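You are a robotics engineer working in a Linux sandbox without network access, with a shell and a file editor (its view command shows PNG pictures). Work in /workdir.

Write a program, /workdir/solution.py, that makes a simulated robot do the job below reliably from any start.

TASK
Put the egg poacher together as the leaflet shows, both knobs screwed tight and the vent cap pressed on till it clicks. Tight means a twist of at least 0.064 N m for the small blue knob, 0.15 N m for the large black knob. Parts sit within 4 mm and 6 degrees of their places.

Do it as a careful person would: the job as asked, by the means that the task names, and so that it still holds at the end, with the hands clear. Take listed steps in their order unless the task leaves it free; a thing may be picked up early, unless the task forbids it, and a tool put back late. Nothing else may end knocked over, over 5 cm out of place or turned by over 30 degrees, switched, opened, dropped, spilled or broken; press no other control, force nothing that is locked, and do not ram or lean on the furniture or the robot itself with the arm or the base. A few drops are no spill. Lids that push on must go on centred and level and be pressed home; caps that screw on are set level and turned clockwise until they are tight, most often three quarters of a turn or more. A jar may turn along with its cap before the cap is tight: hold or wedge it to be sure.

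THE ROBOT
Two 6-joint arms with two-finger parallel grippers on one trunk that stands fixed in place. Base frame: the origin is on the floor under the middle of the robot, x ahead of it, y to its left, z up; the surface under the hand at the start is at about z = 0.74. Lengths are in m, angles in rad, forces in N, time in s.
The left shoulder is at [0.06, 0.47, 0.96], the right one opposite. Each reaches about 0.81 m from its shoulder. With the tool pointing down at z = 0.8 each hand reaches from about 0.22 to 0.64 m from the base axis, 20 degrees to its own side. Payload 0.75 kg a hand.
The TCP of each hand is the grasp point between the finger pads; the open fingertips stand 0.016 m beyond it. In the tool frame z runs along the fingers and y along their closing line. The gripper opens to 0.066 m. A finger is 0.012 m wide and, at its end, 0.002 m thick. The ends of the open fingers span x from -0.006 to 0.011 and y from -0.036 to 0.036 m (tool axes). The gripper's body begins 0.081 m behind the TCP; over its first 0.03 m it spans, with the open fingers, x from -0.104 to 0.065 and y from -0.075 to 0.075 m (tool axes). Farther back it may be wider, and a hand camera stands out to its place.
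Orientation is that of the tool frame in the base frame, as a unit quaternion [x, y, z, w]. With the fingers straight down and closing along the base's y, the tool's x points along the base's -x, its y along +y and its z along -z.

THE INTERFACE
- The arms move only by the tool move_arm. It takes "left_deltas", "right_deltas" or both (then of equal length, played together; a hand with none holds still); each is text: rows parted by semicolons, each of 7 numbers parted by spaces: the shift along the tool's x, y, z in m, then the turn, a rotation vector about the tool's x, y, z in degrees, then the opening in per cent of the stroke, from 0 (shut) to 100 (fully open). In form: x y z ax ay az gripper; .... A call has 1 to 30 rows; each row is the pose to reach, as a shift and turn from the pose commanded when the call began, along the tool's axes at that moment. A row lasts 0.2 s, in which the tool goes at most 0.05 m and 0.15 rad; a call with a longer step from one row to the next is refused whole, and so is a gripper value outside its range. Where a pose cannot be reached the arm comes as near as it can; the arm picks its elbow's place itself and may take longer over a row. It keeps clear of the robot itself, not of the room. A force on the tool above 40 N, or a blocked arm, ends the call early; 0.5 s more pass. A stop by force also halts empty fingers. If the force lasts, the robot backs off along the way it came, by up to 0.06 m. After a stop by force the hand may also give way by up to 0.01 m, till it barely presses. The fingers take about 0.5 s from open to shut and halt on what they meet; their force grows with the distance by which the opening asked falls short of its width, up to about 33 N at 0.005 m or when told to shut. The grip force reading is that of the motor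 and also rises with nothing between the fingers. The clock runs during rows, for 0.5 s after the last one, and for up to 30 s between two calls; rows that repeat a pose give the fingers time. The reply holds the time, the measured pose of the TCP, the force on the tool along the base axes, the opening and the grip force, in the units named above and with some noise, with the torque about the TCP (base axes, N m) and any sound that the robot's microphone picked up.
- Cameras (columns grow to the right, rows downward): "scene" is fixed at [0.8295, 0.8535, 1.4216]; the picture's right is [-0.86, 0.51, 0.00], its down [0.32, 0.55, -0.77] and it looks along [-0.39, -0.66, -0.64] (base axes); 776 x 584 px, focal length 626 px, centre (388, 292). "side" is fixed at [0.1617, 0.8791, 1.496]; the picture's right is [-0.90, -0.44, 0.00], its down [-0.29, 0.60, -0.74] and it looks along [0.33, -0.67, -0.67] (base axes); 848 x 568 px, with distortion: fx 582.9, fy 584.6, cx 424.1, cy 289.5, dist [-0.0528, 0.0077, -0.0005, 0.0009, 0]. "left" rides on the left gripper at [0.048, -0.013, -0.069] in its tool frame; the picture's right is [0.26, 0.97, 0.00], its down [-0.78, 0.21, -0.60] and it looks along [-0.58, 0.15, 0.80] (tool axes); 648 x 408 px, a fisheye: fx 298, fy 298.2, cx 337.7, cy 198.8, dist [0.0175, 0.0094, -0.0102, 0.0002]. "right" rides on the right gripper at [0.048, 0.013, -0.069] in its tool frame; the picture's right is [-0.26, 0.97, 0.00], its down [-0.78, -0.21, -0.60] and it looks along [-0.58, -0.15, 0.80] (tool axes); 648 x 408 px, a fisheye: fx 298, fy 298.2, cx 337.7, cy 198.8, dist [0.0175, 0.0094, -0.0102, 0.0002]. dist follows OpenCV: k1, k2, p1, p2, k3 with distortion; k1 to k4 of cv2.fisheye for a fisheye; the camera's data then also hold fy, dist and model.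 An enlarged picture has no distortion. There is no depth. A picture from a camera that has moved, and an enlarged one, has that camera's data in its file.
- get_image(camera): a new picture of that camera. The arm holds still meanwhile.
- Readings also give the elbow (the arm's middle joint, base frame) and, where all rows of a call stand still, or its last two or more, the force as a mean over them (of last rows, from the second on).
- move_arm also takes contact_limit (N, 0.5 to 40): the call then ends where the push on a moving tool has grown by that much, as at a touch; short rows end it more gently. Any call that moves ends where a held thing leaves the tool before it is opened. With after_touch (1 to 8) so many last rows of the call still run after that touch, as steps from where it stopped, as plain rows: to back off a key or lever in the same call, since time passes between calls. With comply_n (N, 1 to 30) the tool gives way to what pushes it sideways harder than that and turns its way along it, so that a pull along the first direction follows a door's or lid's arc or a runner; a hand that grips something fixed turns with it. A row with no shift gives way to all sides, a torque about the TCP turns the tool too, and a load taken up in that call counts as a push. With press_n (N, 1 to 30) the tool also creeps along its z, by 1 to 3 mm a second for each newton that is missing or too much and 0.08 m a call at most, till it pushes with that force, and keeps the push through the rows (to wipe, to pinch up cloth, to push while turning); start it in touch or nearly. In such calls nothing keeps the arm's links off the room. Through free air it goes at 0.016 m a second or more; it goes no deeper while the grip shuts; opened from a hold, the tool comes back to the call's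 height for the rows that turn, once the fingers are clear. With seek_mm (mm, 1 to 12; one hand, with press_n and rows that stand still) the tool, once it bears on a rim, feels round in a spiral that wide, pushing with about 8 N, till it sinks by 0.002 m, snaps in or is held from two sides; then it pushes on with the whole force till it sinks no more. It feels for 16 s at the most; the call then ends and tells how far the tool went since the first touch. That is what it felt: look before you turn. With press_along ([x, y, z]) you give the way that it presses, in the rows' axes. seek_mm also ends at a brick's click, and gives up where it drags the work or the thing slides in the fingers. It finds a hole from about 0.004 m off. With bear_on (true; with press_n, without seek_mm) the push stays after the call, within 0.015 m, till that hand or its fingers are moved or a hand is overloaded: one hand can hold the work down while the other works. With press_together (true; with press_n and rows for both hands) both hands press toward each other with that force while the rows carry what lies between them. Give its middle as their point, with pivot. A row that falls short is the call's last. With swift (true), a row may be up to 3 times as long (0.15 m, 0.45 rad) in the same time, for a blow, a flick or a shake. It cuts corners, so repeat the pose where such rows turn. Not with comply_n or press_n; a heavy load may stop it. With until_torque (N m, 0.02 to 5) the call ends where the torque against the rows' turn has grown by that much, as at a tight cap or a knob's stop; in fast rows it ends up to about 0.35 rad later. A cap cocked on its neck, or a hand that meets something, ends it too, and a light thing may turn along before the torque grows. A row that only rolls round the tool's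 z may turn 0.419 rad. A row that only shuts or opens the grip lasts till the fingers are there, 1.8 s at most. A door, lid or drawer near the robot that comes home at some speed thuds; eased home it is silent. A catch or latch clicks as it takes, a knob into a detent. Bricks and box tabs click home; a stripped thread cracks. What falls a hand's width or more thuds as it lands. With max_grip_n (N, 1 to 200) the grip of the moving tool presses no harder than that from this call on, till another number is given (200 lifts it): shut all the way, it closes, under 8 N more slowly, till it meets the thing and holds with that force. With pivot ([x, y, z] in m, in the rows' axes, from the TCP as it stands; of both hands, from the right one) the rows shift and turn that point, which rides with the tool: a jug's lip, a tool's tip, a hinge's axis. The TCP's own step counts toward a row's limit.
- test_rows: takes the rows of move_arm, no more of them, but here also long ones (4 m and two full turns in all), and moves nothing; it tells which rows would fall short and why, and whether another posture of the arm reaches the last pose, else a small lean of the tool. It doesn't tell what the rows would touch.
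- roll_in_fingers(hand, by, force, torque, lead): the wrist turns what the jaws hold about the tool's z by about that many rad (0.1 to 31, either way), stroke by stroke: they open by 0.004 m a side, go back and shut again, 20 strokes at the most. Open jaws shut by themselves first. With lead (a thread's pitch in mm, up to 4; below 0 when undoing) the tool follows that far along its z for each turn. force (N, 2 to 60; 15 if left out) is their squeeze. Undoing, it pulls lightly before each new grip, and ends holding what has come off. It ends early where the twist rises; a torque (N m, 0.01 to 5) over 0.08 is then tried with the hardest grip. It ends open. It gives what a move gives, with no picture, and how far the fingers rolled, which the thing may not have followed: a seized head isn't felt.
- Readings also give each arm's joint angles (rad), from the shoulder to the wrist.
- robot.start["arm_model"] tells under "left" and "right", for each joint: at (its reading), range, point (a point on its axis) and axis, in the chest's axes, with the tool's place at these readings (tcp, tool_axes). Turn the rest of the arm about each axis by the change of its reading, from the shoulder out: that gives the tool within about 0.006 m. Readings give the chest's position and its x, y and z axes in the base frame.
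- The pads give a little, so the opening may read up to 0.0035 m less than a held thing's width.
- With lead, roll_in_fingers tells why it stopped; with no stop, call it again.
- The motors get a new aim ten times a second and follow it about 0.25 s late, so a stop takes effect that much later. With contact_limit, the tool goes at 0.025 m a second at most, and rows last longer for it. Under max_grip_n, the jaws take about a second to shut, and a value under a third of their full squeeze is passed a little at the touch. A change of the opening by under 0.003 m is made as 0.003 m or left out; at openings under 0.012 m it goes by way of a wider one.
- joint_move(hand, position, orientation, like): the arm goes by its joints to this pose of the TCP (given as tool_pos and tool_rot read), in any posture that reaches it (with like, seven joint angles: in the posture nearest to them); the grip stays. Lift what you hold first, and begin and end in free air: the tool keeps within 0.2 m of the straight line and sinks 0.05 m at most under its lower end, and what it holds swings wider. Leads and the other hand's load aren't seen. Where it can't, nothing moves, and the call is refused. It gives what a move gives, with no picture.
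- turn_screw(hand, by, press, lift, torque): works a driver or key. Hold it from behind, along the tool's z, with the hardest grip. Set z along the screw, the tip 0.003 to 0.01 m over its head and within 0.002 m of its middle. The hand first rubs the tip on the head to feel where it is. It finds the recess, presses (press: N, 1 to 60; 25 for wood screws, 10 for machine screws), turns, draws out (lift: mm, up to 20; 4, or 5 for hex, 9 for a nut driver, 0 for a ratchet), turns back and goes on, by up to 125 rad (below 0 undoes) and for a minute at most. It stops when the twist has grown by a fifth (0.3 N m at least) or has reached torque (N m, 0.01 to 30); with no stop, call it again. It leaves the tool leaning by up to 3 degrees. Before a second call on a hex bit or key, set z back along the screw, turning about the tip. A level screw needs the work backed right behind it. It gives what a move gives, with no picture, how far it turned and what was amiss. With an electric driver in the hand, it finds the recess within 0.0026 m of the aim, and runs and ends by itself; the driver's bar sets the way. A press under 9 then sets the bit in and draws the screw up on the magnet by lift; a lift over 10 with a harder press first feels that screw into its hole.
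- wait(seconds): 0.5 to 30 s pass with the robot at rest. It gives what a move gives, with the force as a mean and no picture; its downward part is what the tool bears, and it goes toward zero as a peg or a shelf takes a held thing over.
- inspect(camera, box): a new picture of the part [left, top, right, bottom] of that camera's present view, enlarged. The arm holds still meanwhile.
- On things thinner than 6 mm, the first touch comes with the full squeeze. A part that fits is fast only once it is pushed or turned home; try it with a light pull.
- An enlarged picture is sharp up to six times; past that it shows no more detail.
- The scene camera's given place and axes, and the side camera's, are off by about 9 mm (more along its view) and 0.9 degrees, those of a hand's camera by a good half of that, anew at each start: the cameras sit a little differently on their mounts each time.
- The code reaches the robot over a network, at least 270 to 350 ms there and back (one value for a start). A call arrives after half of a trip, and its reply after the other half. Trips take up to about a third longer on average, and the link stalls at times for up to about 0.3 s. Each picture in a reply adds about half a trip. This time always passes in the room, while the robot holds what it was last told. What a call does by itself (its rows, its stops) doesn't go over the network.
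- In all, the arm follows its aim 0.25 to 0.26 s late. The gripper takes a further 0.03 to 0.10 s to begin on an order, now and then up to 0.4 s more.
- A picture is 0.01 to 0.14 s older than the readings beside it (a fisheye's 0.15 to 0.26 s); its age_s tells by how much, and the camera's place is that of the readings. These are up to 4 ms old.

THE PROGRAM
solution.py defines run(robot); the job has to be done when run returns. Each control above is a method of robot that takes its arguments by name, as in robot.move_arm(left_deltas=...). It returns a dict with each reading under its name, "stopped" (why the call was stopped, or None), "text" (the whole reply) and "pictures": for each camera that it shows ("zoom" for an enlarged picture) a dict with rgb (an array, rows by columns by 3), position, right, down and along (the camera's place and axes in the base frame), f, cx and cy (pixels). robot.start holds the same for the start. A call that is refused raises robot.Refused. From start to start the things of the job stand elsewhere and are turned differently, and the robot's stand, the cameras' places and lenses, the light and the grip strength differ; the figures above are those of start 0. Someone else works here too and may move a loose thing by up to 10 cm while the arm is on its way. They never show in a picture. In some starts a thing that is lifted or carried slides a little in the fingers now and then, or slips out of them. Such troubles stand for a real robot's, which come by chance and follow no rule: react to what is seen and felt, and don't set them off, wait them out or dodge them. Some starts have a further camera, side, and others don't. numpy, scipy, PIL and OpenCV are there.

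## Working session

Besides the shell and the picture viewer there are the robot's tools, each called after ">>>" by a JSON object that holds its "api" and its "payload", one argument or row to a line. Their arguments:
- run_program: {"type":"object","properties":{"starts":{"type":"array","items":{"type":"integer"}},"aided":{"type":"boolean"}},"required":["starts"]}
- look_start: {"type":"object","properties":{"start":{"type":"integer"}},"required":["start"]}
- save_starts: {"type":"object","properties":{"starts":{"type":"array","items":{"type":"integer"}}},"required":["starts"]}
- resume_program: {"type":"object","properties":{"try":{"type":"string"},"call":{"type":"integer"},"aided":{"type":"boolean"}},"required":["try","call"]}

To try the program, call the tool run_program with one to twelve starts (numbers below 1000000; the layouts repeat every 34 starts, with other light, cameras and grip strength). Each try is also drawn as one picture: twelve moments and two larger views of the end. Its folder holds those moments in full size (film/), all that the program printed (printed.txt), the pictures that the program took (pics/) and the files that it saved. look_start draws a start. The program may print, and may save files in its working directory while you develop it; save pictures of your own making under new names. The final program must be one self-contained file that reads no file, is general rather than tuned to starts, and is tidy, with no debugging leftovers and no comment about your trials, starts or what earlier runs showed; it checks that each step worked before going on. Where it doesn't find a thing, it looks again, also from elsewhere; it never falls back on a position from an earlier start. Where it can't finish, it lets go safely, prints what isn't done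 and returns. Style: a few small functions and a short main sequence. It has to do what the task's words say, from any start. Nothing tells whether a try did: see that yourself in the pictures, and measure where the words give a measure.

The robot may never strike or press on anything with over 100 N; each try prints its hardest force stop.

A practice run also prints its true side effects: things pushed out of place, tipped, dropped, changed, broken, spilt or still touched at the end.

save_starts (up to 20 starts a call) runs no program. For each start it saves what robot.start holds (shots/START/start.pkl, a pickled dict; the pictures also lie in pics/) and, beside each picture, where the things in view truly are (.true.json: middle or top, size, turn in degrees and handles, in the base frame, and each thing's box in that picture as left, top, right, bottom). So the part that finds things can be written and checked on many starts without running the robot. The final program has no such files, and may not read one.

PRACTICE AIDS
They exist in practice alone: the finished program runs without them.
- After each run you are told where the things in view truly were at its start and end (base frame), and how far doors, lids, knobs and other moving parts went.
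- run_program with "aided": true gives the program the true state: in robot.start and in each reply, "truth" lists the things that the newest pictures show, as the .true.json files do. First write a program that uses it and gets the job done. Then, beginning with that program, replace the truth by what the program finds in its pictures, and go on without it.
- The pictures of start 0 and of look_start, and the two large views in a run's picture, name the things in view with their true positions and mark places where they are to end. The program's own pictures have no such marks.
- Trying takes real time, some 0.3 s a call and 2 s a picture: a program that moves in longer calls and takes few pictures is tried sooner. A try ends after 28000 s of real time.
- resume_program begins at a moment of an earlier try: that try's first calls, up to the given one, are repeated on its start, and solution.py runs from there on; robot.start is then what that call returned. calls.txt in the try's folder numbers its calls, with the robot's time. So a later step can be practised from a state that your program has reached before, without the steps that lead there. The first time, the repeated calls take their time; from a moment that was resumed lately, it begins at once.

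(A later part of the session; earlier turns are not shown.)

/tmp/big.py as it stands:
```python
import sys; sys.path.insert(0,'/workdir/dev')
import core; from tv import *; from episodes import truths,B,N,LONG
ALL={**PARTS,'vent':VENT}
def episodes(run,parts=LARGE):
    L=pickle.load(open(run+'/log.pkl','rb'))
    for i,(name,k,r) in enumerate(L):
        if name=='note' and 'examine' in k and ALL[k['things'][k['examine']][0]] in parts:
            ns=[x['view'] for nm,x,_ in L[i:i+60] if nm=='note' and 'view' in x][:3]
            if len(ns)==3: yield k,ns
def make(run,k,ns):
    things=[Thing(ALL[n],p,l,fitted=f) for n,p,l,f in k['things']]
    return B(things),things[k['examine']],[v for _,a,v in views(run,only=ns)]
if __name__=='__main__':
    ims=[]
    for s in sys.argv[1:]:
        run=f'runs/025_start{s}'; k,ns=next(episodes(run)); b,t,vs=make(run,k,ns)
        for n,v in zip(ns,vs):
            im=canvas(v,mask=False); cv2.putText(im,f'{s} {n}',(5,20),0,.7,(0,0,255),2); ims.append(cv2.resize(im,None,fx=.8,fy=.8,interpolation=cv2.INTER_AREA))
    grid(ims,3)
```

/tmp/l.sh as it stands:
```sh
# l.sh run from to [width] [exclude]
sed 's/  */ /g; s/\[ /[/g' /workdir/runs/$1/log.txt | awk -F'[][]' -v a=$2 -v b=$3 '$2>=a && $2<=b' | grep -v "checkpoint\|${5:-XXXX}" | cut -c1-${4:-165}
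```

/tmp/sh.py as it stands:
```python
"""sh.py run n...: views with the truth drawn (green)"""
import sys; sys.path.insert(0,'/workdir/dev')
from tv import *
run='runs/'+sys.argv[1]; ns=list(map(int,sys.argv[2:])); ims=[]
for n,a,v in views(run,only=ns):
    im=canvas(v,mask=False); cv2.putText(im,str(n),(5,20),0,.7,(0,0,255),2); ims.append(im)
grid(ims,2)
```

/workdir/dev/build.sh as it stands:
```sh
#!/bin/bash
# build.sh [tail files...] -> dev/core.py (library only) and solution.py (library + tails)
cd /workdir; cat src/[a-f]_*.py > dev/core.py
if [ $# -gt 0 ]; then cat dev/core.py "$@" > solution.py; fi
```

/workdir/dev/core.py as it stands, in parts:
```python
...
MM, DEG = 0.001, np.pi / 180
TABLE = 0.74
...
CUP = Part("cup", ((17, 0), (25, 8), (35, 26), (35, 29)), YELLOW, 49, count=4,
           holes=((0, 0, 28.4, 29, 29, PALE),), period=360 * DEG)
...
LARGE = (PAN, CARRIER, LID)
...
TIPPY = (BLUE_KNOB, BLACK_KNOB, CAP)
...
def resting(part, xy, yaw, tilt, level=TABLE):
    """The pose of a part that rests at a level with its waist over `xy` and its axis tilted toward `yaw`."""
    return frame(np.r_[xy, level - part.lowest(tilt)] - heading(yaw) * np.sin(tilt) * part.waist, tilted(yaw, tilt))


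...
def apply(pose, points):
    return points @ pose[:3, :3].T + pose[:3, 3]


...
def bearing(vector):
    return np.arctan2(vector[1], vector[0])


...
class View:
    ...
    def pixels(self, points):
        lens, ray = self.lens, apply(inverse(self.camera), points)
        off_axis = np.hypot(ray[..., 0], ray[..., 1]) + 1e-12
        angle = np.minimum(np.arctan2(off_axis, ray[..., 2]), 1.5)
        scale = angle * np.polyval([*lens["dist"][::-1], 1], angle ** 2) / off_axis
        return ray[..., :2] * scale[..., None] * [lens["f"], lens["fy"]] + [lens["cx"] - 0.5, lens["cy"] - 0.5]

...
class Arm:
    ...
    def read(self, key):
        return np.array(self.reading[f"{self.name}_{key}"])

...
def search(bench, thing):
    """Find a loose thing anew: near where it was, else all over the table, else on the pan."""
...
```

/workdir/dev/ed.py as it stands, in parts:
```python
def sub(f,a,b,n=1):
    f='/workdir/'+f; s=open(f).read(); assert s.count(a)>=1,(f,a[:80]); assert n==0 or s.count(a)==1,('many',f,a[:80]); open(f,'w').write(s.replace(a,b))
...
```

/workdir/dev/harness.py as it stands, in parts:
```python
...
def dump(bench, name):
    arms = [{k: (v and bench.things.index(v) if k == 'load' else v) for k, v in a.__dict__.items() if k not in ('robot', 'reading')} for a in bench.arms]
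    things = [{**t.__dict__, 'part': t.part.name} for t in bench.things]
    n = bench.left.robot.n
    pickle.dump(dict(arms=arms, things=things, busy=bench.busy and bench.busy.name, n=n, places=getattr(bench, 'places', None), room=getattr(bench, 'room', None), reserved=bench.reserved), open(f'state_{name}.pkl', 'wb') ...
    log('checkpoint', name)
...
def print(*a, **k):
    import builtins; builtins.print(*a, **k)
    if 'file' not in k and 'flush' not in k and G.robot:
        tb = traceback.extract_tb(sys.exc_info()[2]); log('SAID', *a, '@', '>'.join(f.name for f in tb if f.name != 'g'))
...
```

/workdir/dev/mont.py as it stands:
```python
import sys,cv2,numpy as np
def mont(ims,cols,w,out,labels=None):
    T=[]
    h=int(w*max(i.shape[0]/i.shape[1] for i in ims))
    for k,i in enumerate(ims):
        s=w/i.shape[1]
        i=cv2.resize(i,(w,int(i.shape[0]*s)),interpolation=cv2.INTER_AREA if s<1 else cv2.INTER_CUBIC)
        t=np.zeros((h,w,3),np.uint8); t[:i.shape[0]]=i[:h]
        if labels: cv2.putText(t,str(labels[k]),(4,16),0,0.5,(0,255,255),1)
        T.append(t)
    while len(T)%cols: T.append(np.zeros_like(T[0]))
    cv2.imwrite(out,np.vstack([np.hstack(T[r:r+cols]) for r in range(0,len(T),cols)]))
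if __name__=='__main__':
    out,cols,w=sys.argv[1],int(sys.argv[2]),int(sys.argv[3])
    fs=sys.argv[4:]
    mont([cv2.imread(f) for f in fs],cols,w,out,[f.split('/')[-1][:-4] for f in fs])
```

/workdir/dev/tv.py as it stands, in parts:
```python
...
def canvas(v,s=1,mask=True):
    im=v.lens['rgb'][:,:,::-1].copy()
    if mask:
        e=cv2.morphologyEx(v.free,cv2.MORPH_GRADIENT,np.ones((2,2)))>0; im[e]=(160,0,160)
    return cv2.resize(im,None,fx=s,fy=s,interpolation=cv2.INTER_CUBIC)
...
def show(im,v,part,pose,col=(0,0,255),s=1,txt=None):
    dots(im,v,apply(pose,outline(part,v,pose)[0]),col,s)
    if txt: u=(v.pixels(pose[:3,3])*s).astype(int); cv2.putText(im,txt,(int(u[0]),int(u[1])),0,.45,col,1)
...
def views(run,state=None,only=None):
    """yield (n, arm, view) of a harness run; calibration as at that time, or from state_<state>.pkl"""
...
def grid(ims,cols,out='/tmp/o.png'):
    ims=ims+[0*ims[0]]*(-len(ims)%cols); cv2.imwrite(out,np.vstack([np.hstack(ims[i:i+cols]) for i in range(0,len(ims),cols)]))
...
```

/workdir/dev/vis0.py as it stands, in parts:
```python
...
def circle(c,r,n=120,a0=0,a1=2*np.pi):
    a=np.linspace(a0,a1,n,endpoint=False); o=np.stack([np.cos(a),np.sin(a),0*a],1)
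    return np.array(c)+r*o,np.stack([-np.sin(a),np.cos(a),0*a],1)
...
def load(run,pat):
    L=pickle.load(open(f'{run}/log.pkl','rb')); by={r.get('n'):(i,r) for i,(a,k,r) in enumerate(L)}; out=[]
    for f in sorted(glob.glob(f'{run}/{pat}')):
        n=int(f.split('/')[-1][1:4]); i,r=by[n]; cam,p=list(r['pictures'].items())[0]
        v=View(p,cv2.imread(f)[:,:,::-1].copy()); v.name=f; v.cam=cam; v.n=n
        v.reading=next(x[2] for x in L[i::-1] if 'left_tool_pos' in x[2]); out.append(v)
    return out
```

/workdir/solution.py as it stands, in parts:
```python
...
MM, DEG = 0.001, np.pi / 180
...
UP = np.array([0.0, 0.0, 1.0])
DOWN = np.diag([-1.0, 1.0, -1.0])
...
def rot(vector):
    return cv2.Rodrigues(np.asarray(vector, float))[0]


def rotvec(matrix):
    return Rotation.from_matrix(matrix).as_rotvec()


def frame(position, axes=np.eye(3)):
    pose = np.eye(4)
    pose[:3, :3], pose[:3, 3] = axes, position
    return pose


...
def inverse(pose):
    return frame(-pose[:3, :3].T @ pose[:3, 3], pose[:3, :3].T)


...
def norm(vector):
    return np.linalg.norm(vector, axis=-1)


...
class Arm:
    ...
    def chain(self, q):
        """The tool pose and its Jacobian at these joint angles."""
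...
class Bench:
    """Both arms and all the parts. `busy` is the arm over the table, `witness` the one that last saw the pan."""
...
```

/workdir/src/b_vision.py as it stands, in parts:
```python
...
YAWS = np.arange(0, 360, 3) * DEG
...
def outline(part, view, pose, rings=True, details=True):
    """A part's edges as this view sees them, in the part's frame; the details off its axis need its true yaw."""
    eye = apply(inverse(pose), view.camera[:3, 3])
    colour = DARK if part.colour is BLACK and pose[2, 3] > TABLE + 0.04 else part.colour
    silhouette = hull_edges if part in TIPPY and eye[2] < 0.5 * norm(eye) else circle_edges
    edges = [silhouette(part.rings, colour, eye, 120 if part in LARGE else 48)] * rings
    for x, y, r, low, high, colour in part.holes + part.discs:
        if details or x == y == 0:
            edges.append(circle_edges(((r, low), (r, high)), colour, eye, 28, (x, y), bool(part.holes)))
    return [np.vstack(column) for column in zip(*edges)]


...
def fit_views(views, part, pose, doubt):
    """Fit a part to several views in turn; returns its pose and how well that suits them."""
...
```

View /tmp/o.png

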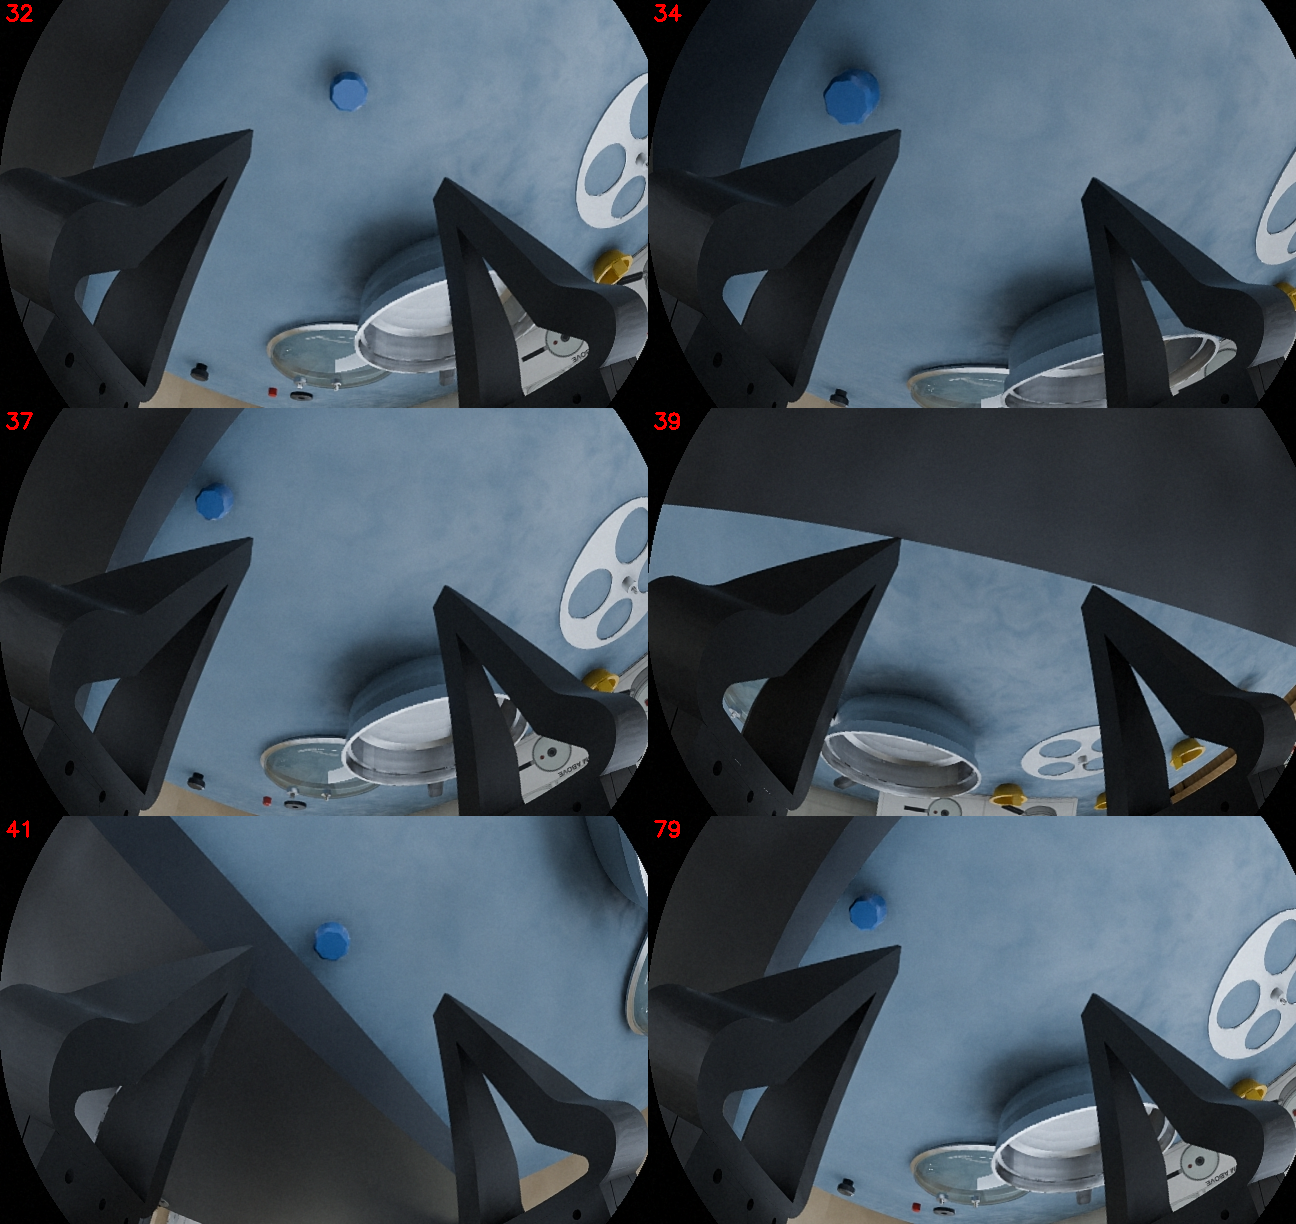

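View /workdir/runs/027_start307/film/11_1841s.png

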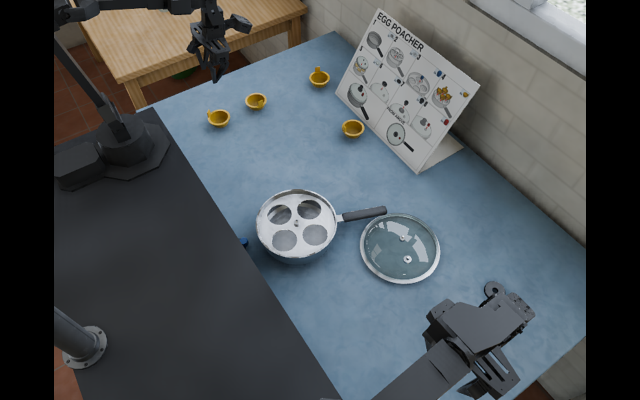

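```bash
cd /workdir; cat dev/tv.py | head -50; cat > /tmp/p1.py <<'EOF'
import sys; sys.path.insert(0,'/workdir/dev')
from tv import *
ims=[]
for n,a,v in views('runs/027_start307',only=[34,37,39,41]):
    im=np.ascontiguousarray(v.lens['rgb'][:,:,::-1]); im=cv2.convertScaleAbs(im,alpha=1.6)
    for x,z,c in ((.17,0,(0,255,0)),(.18,0,(0,255,255)),(.17,.03,(0,0,255)),(.17,.04,(255,0,255))):
        p=v.pixels(np.array([[x,y,TABLE+z] for y in np.arange(-.2,.4,.006)]))
        for q in p: cv2.circle(im,tuple(q.round().astype(int)),0,c,1)
    ims.append(im)
grid(ims,2)
EOF
python3 /tmp/p1.py
```

```text
"""Offline helpers."""
import sys,pickle,glob,time; sys.path.insert(0,'/workdir/dev')
from core import *; from layouts import layout,conv; from mont import mont
np.set_printoptions(precision=1,suppress=True,linewidth=200)
P=dict(pan=PAN,carrier=CARRIER,lid=LID,cup=CUP,collar=COLLAR,blue=BLUE_KNOB,black=BLACK_KNOB,cap=CAP)
class Fake:
    def __init__(s,i): s.start=pickle.load(open(f'/workdir/shots/{i}/start.pkl','rb'))
def canvas(v,s=1,mask=True):
    im=v.lens['rgb'][:,:,::-1].copy()
    if mask:
        e=cv2.morphologyEx(v.free,cv2.MORPH_GRADIENT,np.ones((2,2)))>0; im[e]=(160,0,160)
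    return cv2.resize(im,None,fx=s,fy=s,interpolation=cv2.INTER_CUBIC)
def dots(im,v,X,col=(0,0,255),s=1):
    for u in v.pixels(X):
        x,y=int(round((u[0]+.5)*s-.5)),int(round((u[1]+.5)*s-.5))
        if 0<=x<im.shape[1] and 0<=y<im.shape[0]: im[y:y+2,x:x+2]=col
def show(im,v,part,pose,col=(0,0,255),s=1,txt=None):
    dots(im,v,apply(pose,outline(part,v,pose)[0]),col,s)
    if txt: u=(v.pixels(pose[:3,3])*s).astype(int); cv2.putText(im,txt,(int(u[0]),int(u[1])),0,.45,col,1)
def replay(run,start):
    """yield (arm, picture) for the hand pictures of an old-format run"""
    L=pickle.load(open(f'{run}/log.pkl','rb')); r=Fake(start); A={h:Arm(r,h) for h in('left','right')}; last=None
    for h,a in A.items(): a.calibrate_mount(r.start['pictures'][h])
    for name,k,rep in L[1:]:
        if 'left_tool_pos' in rep: last=rep
        if name=='get_image' and k['camera'] in A:
            f=glob.glob(f"{run}/i{rep['n']:03d}.png")
            if f:
                a=A[k['camera']]; a.take_in(last); p=dict(rep['pictures'][k['camera']]); p['rgb']=cv2.imread(f[0])[:,:,::-1].copy(); yield a,p,rep['n']
def views(run,state=None,only=None):
    """yield (n, arm, view) of a harness run; calibration as at that time, or from state_<state>.pkl"""
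    L=pickle.load(open(f'{run}/log.pkl','rb')); s=int(run.rstrip('/').split('start')[-1].split('_')[0])
    r=Fake(s%34); 
    if 'arm_model' in L[0][2]:
        for h in('left','right'): L[0][2]['pictures'][h]['rgb']=r.start['pictures'][h]['rgb']
        r.start=L[0][2]
    A={h:Arm(r,h) for h in('left','right')}; S=state and pickle.load(open(state if '/' in state else f'{run}/state_{state}.pkl','rb'))
    for i,(name,k,rep) in enumerate(L):
        if name=='note' and 'view' in k and (only is None or k['view'] in only):
            i-=L[i-1][0]=='wait'; a=A[k['arm']]; p=dict(L[i-1][2]['pictures'][a.name]); p['rgb']=cv2.imread(f"{run}/i{k['view']:04d}.png")[:,:,::-1].copy()
            a.error,a.error_spread,a.mount,a.white=k['error'],k['spread'],k['mount'],k['white']
            if S:
                d=[x for x in S['arms'] if x['name']==a.name][0]; a.error,a.error_spread=d['error'],d['error_spread']
            a.q=k['q']; a.reading={a.name+'_opening':k['opening']}
            v=a.view_of(p); v.truth=L[i-1][2].get('truth'); v.tool=a.tool
            yield k['view'],a,v
def truth_of(v,name):
    t=v.truth; t=t['things'] if isinstance(t,dict) else t
    HALF = dict(pan=31, carrier=11.25, lid=31, cup=24.5, collar=4, blue=10.5, black=14.5, cap=8.5)
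    return [upright(c,x['centre'][2]-HALF[n]*MM,y) for x in t for n,c,y in conv([x]) if n==name]
```

View /tmp/o.png

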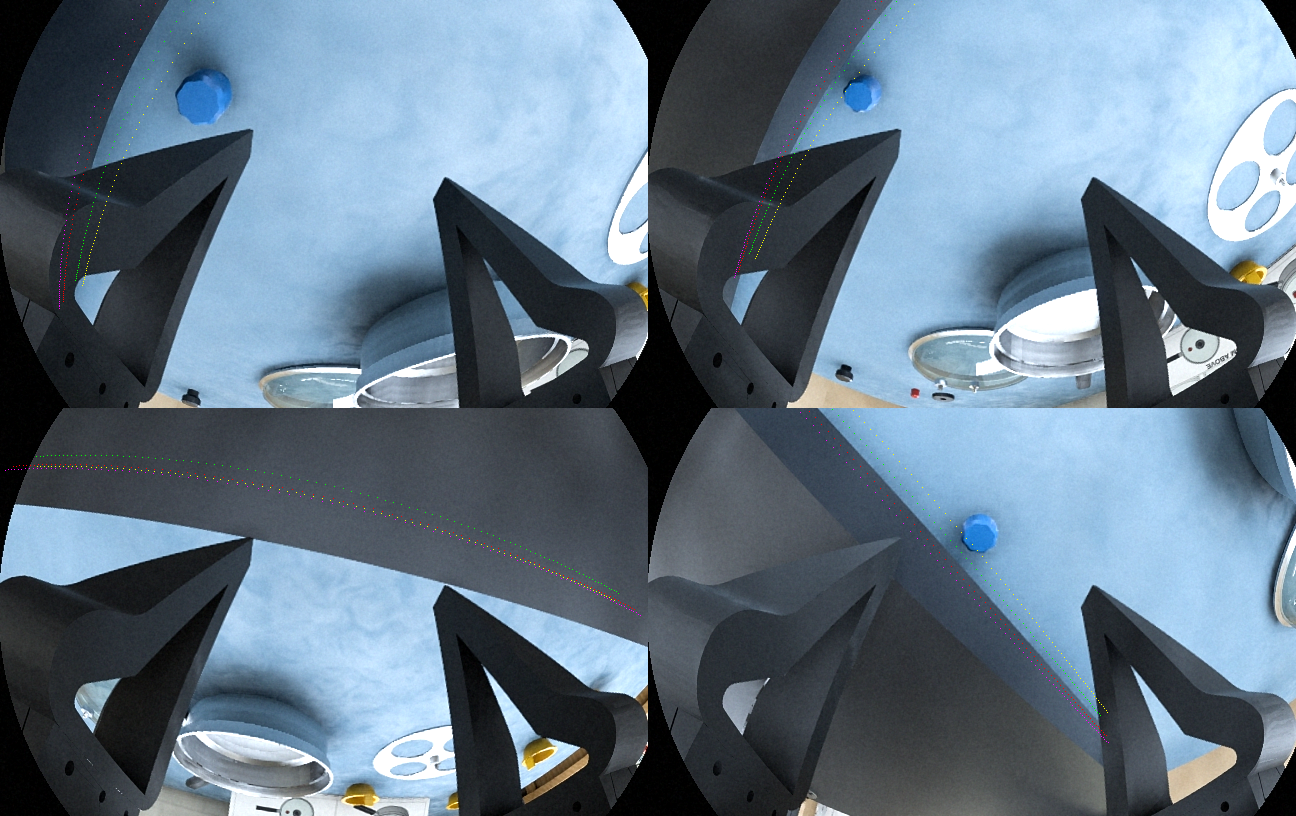

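```bash
cd /workdir; cat > /tmp/p2.py <<'EOF'
import sys; sys.path.insert(0,'/workdir/dev')
from tv import *
V={n:v for n,a,v in views('runs/027_start307',only=[37,39,41])}
pts={39:[(0+5,504-408),(150,520-408),(300,548-408),(450,590-408),(640,642-408)],41:[(735-648,408-408+2),(850-648,535-408),(1000-648,680-408),(1080-648,750-408)],37:[(840-648,3),(800-648,62),(760-648,150)]}
best=[]
for x in np.arange(.14,.2,.002):
  for z in np.arange(.04,.2,.003):
    e=0
    for n,P in pts.items():
        p=V[n].pixels(np.array([[x,y,TABLE+z] for y in np.arange(-.5,.6,.001)]))
        e+=sum(norm(p-q).min()**2 for q in P)
    best.append((e,x,z))
print(sorted(best)[:3])
EOF
python3 /tmp/p2.py
cat > dev/x13.py <<'EOF'

import re, pickle
def run(robot):
    bench = Bench(robot); out = []
    for arm, y in ((bench.left, 0.086), (bench.right, -0.21)):
        origin = inverse(arm.chain(arm.command)[0])
        for opening in (100, 40):
          for z, lean in ((0.02, 0), (0.05, 0), (0.02, 20)):
            for yaw in range(0, 360, 30):
                rows, xs = [], np.arange(0.33, 0.165, -0.007)
                tool = lambda x, z: frame([x, y, TABLE + z], rot([0, lean * DEG, 0]) @ rot(yaw * DEG * UP) @ DOWN)
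                for pose in [tool(0.36, 0.2), tool(0.36, z)] + [tool(x, z) for x in xs]:
                    p = origin @ pose; rows.append(np.r_[p[:3, 3], rotvec(p[:3, :3]) / DEG, opening])
                try: r = robot.test_rows(**{arm.name + '_deltas': ';'.join(' '.join('%.5f' % v for v in row) for row in rows)})['text']
                except robot.Refused as e: r = 'REFUSED ' + str(e)
                out.append((arm.name, opening, z, lean, yaw, r))
    pickle.dump(out, open('probe.pkl', 'wb')); print(out[0][-1][:900]); print([k for k in robot.test_rows(left_deltas='0 0 0 0 0 0 100')])
EOF
cp solution.py /tmp/sol027.py; bash dev/build.sh dev/x13.py
```

```text
[(np.float64(69.90303942519752), np.float64(0.17400000000000004), np.float64(0.09400000000000006)), (np.float64(125.28995758084899), np.float64(0.17600000000000005), np.float64(0.09400000000000006)), (np.float64(140.78129057855148), np.float64(0.17600000000000005), np.float64(0.09700000000000006))]
```

>>> {"api": "run_program", "payload": {
  "starts": [1],
  "aided": true
}}

```text
start 1: the program ran to its end; ended at 54 s after 145 calls; force stops 0; side effects: none; picture: runs/028_start1/film.png
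truly, at the start (base frame, m): poacher pan middle [0.563, 0.017, 0.771], turned -29.0 degrees; cup carrier middle [0.515, 0.325, 0.751], turned -70.0 degrees; yellow poaching cup middle [0.342, 0.52, 0.764], turned 135.0 degrees; yellow poaching cup middle [0.477, 0.523, 0.764], turned -89.0 degrees; yellow poaching cup middle [0.711, 0.501, 0.764], turned 69.0 degrees; yellow poaching cup middle [0.667, 0.248, 0.764], turned 171.0 degrees; glass poacher lid middle [0.528, -0.149, 0.771], turned -116.0 degrees; black heat collar middle [0.644, -0.373, 0.744], turned 91.0 degrees; small blue knob middle [0.265, 0.126, 0.75], turned 83.0 degrees; large black knob middle [0.423, -0.411, 0.754], turned 35.0 degrees; red vent cap middle [0.581, -0.392, 0.748], turned -122.0 degrees
truly, at the end (base frame, m): poacher pan middle [0.563, 0.017, 0.771], turned -29.0 degrees; cup carrier middle [0.515, 0.325, 0.751], turned -70.0 degrees; yellow poaching cup middle [0.342, 0.52, 0.764], turned 135.0 degrees; yellow poaching cup middle [0.477, 0.523, 0.764], turned -89.0 degrees; yellow poaching cup middle [0.711, 0.501, 0.764], turned 69.0 degrees; yellow poaching cup middle [0.667, 0.248, 0.764], turned 171.0 degrees; glass poacher lid middle [0.528, -0.149, 0.771], turned -116.0 degrees; black heat collar middle [0.644, -0.373, 0.744], turned 91.0 degrees; small blue knob middle [0.265, 0.126, 0.75], turned 83.0 degrees; large black knob middle [0.423, -0.411, 0.754], turned 35.0 degrees; red vent cap middle [0.581, -0.392, 0.748], turned -122.0 degrees
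left hand would fall short: row 17, 18, 19, 20, 21, 22, 23, 24, 25, 26 (row 17: the arm would meet the robot's body; short by 0.005 m and 0.0 rad; no clear posture reaches the last pose from here)
['stopped', 'text', 'every row is in reach', 'truth', 'pictures']
```

```bash
cd /workdir; cat > /tmp/p3.py <<'EOF'
import pickle,re,numpy as np,collections
O=pickle.load(open('runs/028_start1/probe.pkl','rb')); xs=np.r_[0,0,np.arange(0.33, 0.165, -0.007)]
T=collections.OrderedDict()
for arm,op,z,lean,yaw,r in O:
    m=re.search(r'\(row (\d+): ([^;]*); short by ([\d.]+)',r)
    v='  -- ' if not m else '%3.0f%s '%((xs[int(m[1])-1]+float(m[3]))*1000,'b' if 'body' in m[2] else '?')
    T.setdefault((arm,op,z,lean),[]).append(v)
print(' '*24,''.join('%4d '%y for y in range(0,360,30)))
for k,v in T.items(): print('%-24s'%(k,),''.join(v))
print(collections.Counter(re.search(r'\(row \d+: ([^;]*);',r[-1])[1] if '(row' in r[-1] else r[-1][:50] for r in O))
EOF
python3 /tmp/p3.py; grep -c . /dev/null; for s in 312 307; do python3 - <<EOF
import pickle
L=pickle.load(open('/workdir/runs/027_start$s/raw.pkl','rb')); s=L[0][2]; print(s['chest position'], s['arm_model']['left']['point'][:2])
EOF
done
```

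```text
                            0   30   60   90  120  150  180  210  240  270  300  330 
('left', 100, 0.02, 0)   237b 232b 250b 253b 311?  35? 204b 230b 251b 253b 249b 234b 
('left', 100, 0.05, 0)   204b 230b 241b 237b 311?  35? 203b 228b 240b 237b 241b 230b 
('left', 100, 0.02, 20)  188b 212b 222b 220b 221b  29? 186b 210b 221b 220b 222b 212b 
('left', 40, 0.02, 0)    237b 232b 250b 253b 311?  35? 204b 230b 251b 253b 249b 234b 
('left', 40, 0.05, 0)    204b 230b 241b 237b 311?  35? 203b 228b 240b 237b 241b 230b 
('left', 40, 0.02, 20)   188b 212b 222b 220b 221b  29? 186b 210b 221b 220b 222b 212b 
('right', 100, 0.02, 0)  236b 232b 249b 251b 250b 230b  44?  18? 249b 252b 249b 230b 
('right', 100, 0.05, 0)  202b 228b 240b 236b 239b 226b  44?  18? 239b 236b 240b 228b 
('right', 100, 0.02, 20) 188b 211b 222b 219b 221b 209b 185b   7? 221b 219b 221b 211b 
('right', 40, 0.02, 0)   236b 232b 249b 251b 250b 230b  44?  18? 249b 252b 249b 230b 
('right', 40, 0.05, 0)   202b 228b 240b 236b 239b 226b  44?  18? 239b 236b 240b 228b 
('right', 40, 0.02, 20)  188b 211b 222b 219b 221b 209b 185b   7? 221b 219b 221b 211b 
Counter({"the arm would meet the robot's body": 124, 'joint 6 at its end (1 is at the shoulder)': 20})
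0
[0.0001, -0.0001, 0.9599] [[0.06, 0.47, -0.048], [0.06, 0.47, 0.0]]
[0.0001, -0.0001, 0.96] [[0.06, 0.47, -0.0481], [0.06, 0.47, 0.0]]
```

```bash
cd /workdir; cp /tmp/sol027.py solution.py; python3 - <<'EOF'
import pickle,glob,os,re,collections
for r in sorted(glob.glob('runs/027_start*')):
    f=r+('/raw.pkl' if os.path.exists(r+'/raw.pkl') else '/log.pkl'); L=pickle.load(open(f,'rb'))
    hits=[(x[2].get('n'),re.search(r'\(row \d+: ([^;]*);[^)]*',x[2]['text'])) for x in L if 'out of reach' in x[2].get('text','')]
    print(r[-3:],[(n,m and m[0][:70]) for n,m in hits[:3]],len(hits))
EOF
n=$(grep "held thing left" runs/027_start310/log.txt | head -1 | sed 's/^\[\([0-9]*\)\].*/\1/'); bash /tmp/l.sh 027_start310 $((n-6)) $((n+10)) 200; python3 /tmp/sh.py 027_start310 $((n+5)) $((n+7)) $((n+9)) $((n+6)) $((n+8)) $((n+10)); cat /tmp/g1.py; cat dev/mockall.sh
```

```text
306 [] 0
307 [] 0
308 [] 0
309 [] 0
310 [] 0
311 [] 0
312 [(401, "(row 1: the arm would meet the robot's body; short by 0.004 m and 0.0 "), (402, "(row 1: the arm would meet the robot's body; short by 0.006 m and 0.0 "), (403, "(row 1: the arm would meet the robot's body; short by 0.006 m and 0.0 ")] 51
313 [] 0
314 [] 0
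315 [] 0
316 [] 0
317 [] 0
[339] sight l cup slack 2 True m 0.81 s 0.86 at [648.4 121.4 1.2] yaw 157 votes 2.19
[342] closed left cup op 2.6 tool [615. 133. 54.3] lean 16
[344] load l cup open 2.6 m 0.78/0.76/0.84/0.85 s 0.61 change [0.4 0.8 -0.7 -0.3 0.2 0. ] at [656.3 119.3 28.3] yaw 157
[344] PICKED left cup lean 16
[345] ! stopped in row 20 (left hand): the held thing left the tool; the commanded pose is now the measured one
[345] SAID Trying again, as the left arm was stopped: stopped in row 20 (left hand): the held thing left the tool; the commanded pose is now the measured one. @ persist>assemble>install>set_in>offer>c
[345] FELL cup [294.6 19.2 762.5] at [294.6 19.2 22.5] yaw -169
[346] bear 2 at [295.5 16.8 106.3] yaw -170
[347] released at [295.7 16.4 106. ] yaw -170
[350] sight l cup slack 130 False m 0.03 s 1.00 at [294.6 19.2 22.5] yaw -169 votes 0.02
[352] sight l cup slack 130 False m 0.05 s 1.00 at [294.6 19.2 22.5] yaw -169 votes 0.02
[354] sight l cup slack 130 False m 0.33 s 0.68 at [294.6 19.2 22.5] yaw -169 votes 0.02
[354] POSTURE cup False level 23 tilt 0 head 0 middle [294.6 19.2 787. ] TRUE []
import sys; sys.path.insert(0,'/workdir/dev')
from mock import *
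rng=np.random.default_rng(0)
def stack(i,upto,ncups=4):
    b=setup(i); pan=b[PAN]; pan.moved_to(WORK,TABLE,pan.yaw); pan.fitted=True; k=0
    for t in in_order(b,SEATS):
        if t.part is upto and (upto is not CUP or k==ncups): return b,t
        k+=t.part is CUP
        s=seats(b,t.part)[0]; t.moved_to(s[:2,3],s[2,3],bearing(s[:,0])); t.fitted=True
        if t.part is LID: b.things.append(Thing(VENT,t.pose@frame([56*MM,0,0]),t.level,fitted=True))
def trial(tag,b,t):
    t0=time.time(); c=any_grip(b,b.arms,t)
    if not c: return print(tag,'NO GRIP')
    arm,grip,held=c; tool=t.pose@grip; cl=clearance(b,tool,t)
    arm.load,arm.held=t,held; poses=(righted_poses if t.tumbled else standing_poses)(b,arm)
    pose=next((p for p in poses if workable(b,arm,holding_at(arm,p),t)),None)
    print(tag,arm.name[0],'lean %.0f clear %.0f'%(np.degrees(np.arccos(min(1,-tool[2,2]))),cl*1000),'held tilt %.0f'%np.degrees(np.arccos(min(1,-held[2,2]))),'NO PLACE' if pose is None else 'down tilt %.0f'%np.degrees(np.arccos(pose[2,2])),'%.0fs'%(time.time()-t0),end=' | ')
for i in range(16):
    b,t=stack(i,CUP,i%4); s=seats(b,CUP)[0]; d=bearing(s[:,0])+rng.choice([0,0,1,2,3,4,5]); tl=rng.uniform(25,50)*DEG
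    t.moved_to(s[:2,3],TABLE+.029,0); t.pose=frame(np.r_[s[:2,3],TABLE+.06]-tilted(d,tl)[:,2]*.0245,tilted(d,tl)); trial('cup%d'%np.degrees(tl),b,t)
print()
dome=lambda r:TABLE+.0665+.0355*np.sqrt(1-(r/.1)**2)
for part in (COLLAR,BLACK_KNOB,CAP):
  for i in range(8):
    b,t=stack(i,part); r=rng.uniform(.035,.08); d=rng.uniform(0,7); tl=np.arctan((dome(r-.001)-dome(r))/.001) if part is COLLAR or i%2 else np.pi/2
    t.moved_to(WORK+r*heading(d)[:2],dome(r),0); t.pose=resting(part,t.xy,d if tl<1 else rng.uniform(0,7),tl,dome(r)-part.radius*np.sin(tl)*(tl<1)); trial(N[part]+'%d'%np.degrees(tl),b,t)
  print()
for part in (CARRIER,LID):
  for i in range(6):
    b,t=stack(i,part); r=rng.uniform(.03,.15); d=rng.uniform(0,7); tl=(20 if r>.1 else 4)*DEG
    t.moved_to(WORK+r*heading(d)[:2],TABLE+(.055 if r<.1 else 0),0); t.pose=resting(part,t.xy,d,tl,t.level); trial(N[part]+'%d'%np.degrees(tl),b,t)
  print()
cd /workdir; export OMP_NUM_THREADS=1; a=${1:-0}
timeout 400 python3 dev/mock.py $(seq $((a+17)) $((a+33))) > /tmp/m2.txt 2>&1 &
timeout 400 python3 dev/mock.py $(seq $a $((a+16))) > /tmp/m1.txt 2>&1; wait; cat /tmp/m1.txt /tmp/m2.txt | sed 's/>l:cup(1) //g; s/ looks//' | cut -c1-${2:-300}
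```

View /tmp/o.png

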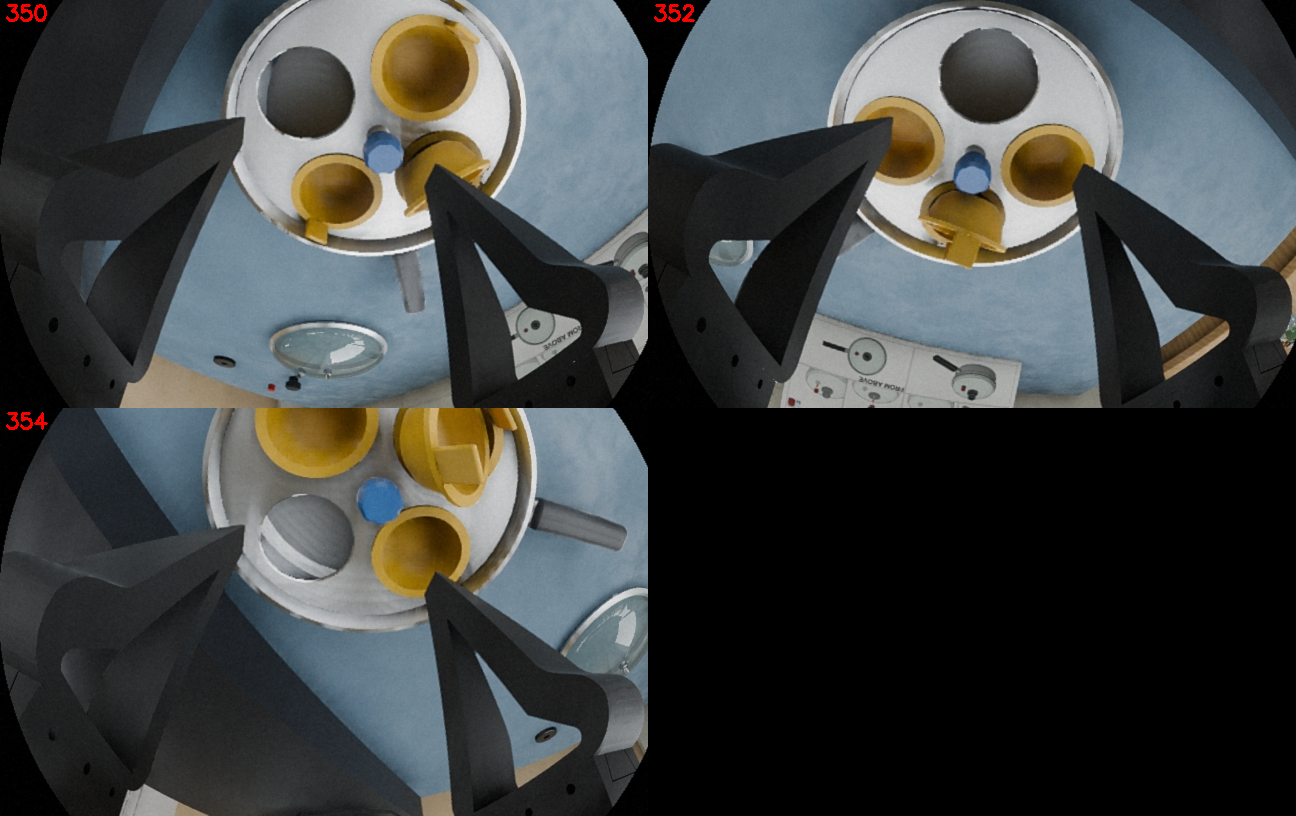

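```bash
cd /workdir; cat > /tmp/sl.py <<'EOF'
import pickle,glob,os,re,numpy as np
for r in sorted(glob.glob('runs/0[12]*_start*')):
    if not os.path.exists(r+'/log.txt'): continue
    T=open(r+'/log.txt').read().split('\n')
    for i,l in enumerate(T):
        if '!' in l[:12] and 'held thing left' in l:
            if any('DROPPED' in x for x in T[i:i+3]): continue
            n=int(re.match(r'\[(\d+)',l)[1]); row=re.search(r'row (\d+)',l)[1]
            prev=[x for x in T[:i] if 'PICKED' in x or ' load ' in x or 'closed' in x or 'sight' in x][-1]
            said=next((x for x in T[i:i+4] if 'SAID' in x),''); fell=next((x for x in T[i:i+5] if 'FELL' in x),'')
            print(r[5:],n,'row',row,said.split('@')[-1].split('>',1)[-1][-60:],'|',re.sub(' +',' ',fell)[5:90])
EOF
python3 /tmp/sl.py
```

```text
020_start105 416 row 7 install>set_in>offer>carry>travel>move>follow | 
020_start111 471 row 30 free_hand>put_down>carry>travel>move>follow | 
020_start114 57 row 7 install>set_in>offer>carry>travel>move>follow | 
020_start122 75 row 4 install>set_in>lower>descend>trim>follow | 
020_start124 343 row 8 install>fetch>set_aside>put_down>carry>travel>move>follow | 
021_start160 315 row 4 install>set_in>offer>offer>settle>trim>follow |  FELL cup [333.4 1.2 762.5] err [ 7.4 4.2 -1. ] yaw 3
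022_start171 312 row 26 assemble>install>set_in>offer>carry>travel>move>follow |  FELL cup [337.2 -9.9 762.5] err [-2.8 0.1 -1. ] yaw -0
022_start171 504 row 27 assemble>install>set_in>offer>carry>travel>move>follow |  FELL collar [328.5 42. 842. ] err [-14.5 37. 2. ] TILT 10
022_start180 406 row 7 assemble>install>set_in>offer>carry>travel>move>follow |  FELL lid [ 658.1 -254.1 740. ] err [ 3.1 -2.1 0. ] yaw 2
022_start183 305 row 28 assemble>install>set_in>offer>carry>travel>move>follow |  FELL cup [337.8 -16.7 762.5] err [ -0.2 5.3 -13. ] yaw -3 TILT 37
022_start202 427 row 4 assemble>install>set_in>offer>carry>travel>move>follow |  FELL lid [ 475.5 -157.6 740. ] err [9.5 3.4 0. ] yaw 0
026_start245 80 row 1 assemble>install>set_in>offer>carry>travel>move>follow | FELL carrier [514.5 158.3 740. ] err [-2.5 -5.7 0.2] yaw -1
026_start245 108 row 5 assemble>install>set_in>offer>offer>carry>travel>move>follow |  FELL carrier [514.8 159.4 740. ] err [-3.2 -6.6 0.2] yaw -1
026_start245 367 row 3 assemble>install>fetch>set_aside>pick>move>follow |  FELL cup [654.3 23.6 740. ] err [ 2.3 -4.4 0.5] yaw 48
027_start310 345 row 20 assemble>install>set_in>offer>carry>travel>move>follow |  FELL cup [294.6 19.2 762.5] at [294.6 19.2 22.5] yaw -169
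027_start316 55 row 14 assemble>install>set_in>offer>carry>travel>move>follow | FELL carrier [396. 151.5 740. ] at [396. 151.5 0. ] yaw -81
027_start316 299 row 4 assemble>install>set_in>lower>descend>trim>follow |  FELL cup [275.1 72. 762.5] at [275.1 72. 22.5] yaw 140
```

```bash
cd /workdir; export OMP_NUM_THREADS=1; cat > /tmp/e3.py <<'EOF'
import sys; sys.path.insert(0,'/workdir/dev')
from ed import *
sub('src/b_vision.py','''    silhouette = hull_edges if part in TIPPY and eye[2] < 0.5 * norm(eye) else circle_edges
    edges = [silhouette(part.rings, colour, eye, 120 if part in LARGE else 48)] * rings
    for x, y, r, low, high, colour in part.holes + part.discs:
        if details or x == y == 0:''','''    sideways = part in (CUP, *TIPPY) and eye[2] < 0.5 * norm(eye)
    edges = [(hull_edges if sideways else circle_edges)(part.rings, colour, eye, 120 if part in LARGE else 48)] * rings
    for x, y, r, low, high, colour in part.holes + part.discs:
        if (details or x == y == 0) and not sideways:''')
EOF
python3 /tmp/e3.py; bash dev/build.sh; cat > /tmp/t2.py <<'EOF'
import sys; sys.path.insert(0,'/tmp')
from big import *
run='runs/027_start310'; E=list(episodes(run,(CUP,))); ims=[]
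for k,ns in (E[0],E[2]):
    b,t,vs=make(run,k,ns); res=[]
    doubt=np.diag([0,0,.01,.15,.15,0])**2
    for o in b.things:
        if o.part is CUP and o is not t:
            for tilt in (45,70,95):
              for yaw in YAWS[::8]:
                pose,m=fit_views(vs,CUP,resting(CUP,o.xy,yaw,tilt*DEG,TABLE+.04),doubt); res.append((m,o.xy*1000,tilt,np.degrees(yaw),pose))
    res.sort(key=lambda r:-r[0]); print(ns)
    for m,xy,tilt,yaw,pose in res[:10]: print('%.2f'%m,xy,tilt,yaw,'-> tilt %.0f head %.0f'%(np.degrees(np.arccos(pose[2,2])),np.degrees(bearing(pose[:,2]))),apply(pose,24.5*MM*UP)*1000)
    for v in vs:
        im=canvas(v,mask=False); show(im,v,CUP,res[0][-1]); c=v.pixels(res[0][-1][:3,3]).astype(int); x,y=np.clip(c[0]-105,0,438),np.clip(c[1]-100,0,208); ims.append(cv2.resize(im[y:y+200,x:x+210],None,fx=2,fy=2))
grid(ims,3)
EOF
python3 /tmp/t2.py
```

```text
[350, 352, 354]
0.73 [315.8  82.5] 45 72.0 -> tilt 2 head 33 [315.2  82.6 787.2]
0.69 [315.8  82.5] 45 288.0 -> tilt 2 head -21 [315.1  82.5 786.9]
0.65 [315.8  82.5] 45 96.00000000000001 -> tilt 2 head 56 [315.1  82.6 787.2]
0.64 [315.8  82.5] 45 0.0 -> tilt 3 head 4 [315.2  82.6 787.2]
0.52 [315.8  82.5] 45 119.99999999999999 -> tilt 2 head 95 [315.1  82.6 787.3]
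0.38 [381.   39.5] 45 336.0 -> tilt 43 head -5 [377.4  42.  812.7]
0.37 [381.   39.5] 45 0.0 -> tilt 43 head -5 [377.4  41.9 812.4]
0.27 [315.8  82.5] 95 72.0 -> tilt 113 head 67 [314.   77.6 799.4]
0.25 [337.3 -25.3] 95 0.0 -> tilt 103 head -3 [330.4 -25.6 797. ]
0.24 [315.8  82.5] 95 0.0 -> tilt 118 head 2 [311.2  81.9 799.3]
[392, 394, 396]
0.66 [315.8  82.5] 45 24.000000000000004 -> tilt 2 head 17 [315.1  82.6 786.3]
0.66 [315.8  82.5] 45 0.0 -> tilt 2 head 6 [315.1  82.6 786.2]
0.64 [315.8  82.5] 45 336.0 -> tilt 2 head -7 [315.1  82.5 786.2]
0.63 [315.8  82.5] 45 288.0 -> tilt 2 head -35 [315.2  82.6 786.5]
0.63 [315.8  82.5] 45 312.0 -> tilt 2 head -24 [315.1  82.5 786.3]
0.59 [315.8  82.5] 45 72.0 -> tilt 2 head 58 [315.2  82.7 786.6]
0.54 [315.8  82.5] 45 48.00000000000001 -> tilt 3 head 42 [315.2  82.7 786.4]
0.35 [381.   39.5] 45 0.0 -> tilt 43 head -6 [378.4  41.1 811. ]
0.34 [381.   39.5] 45 336.0 -> tilt 43 head -5 [377.9  42.  812.5]
0.29 [315.8  82.5] 45 264.0 -> tilt 12 head -95 [315.1  82.1 787. ]
```

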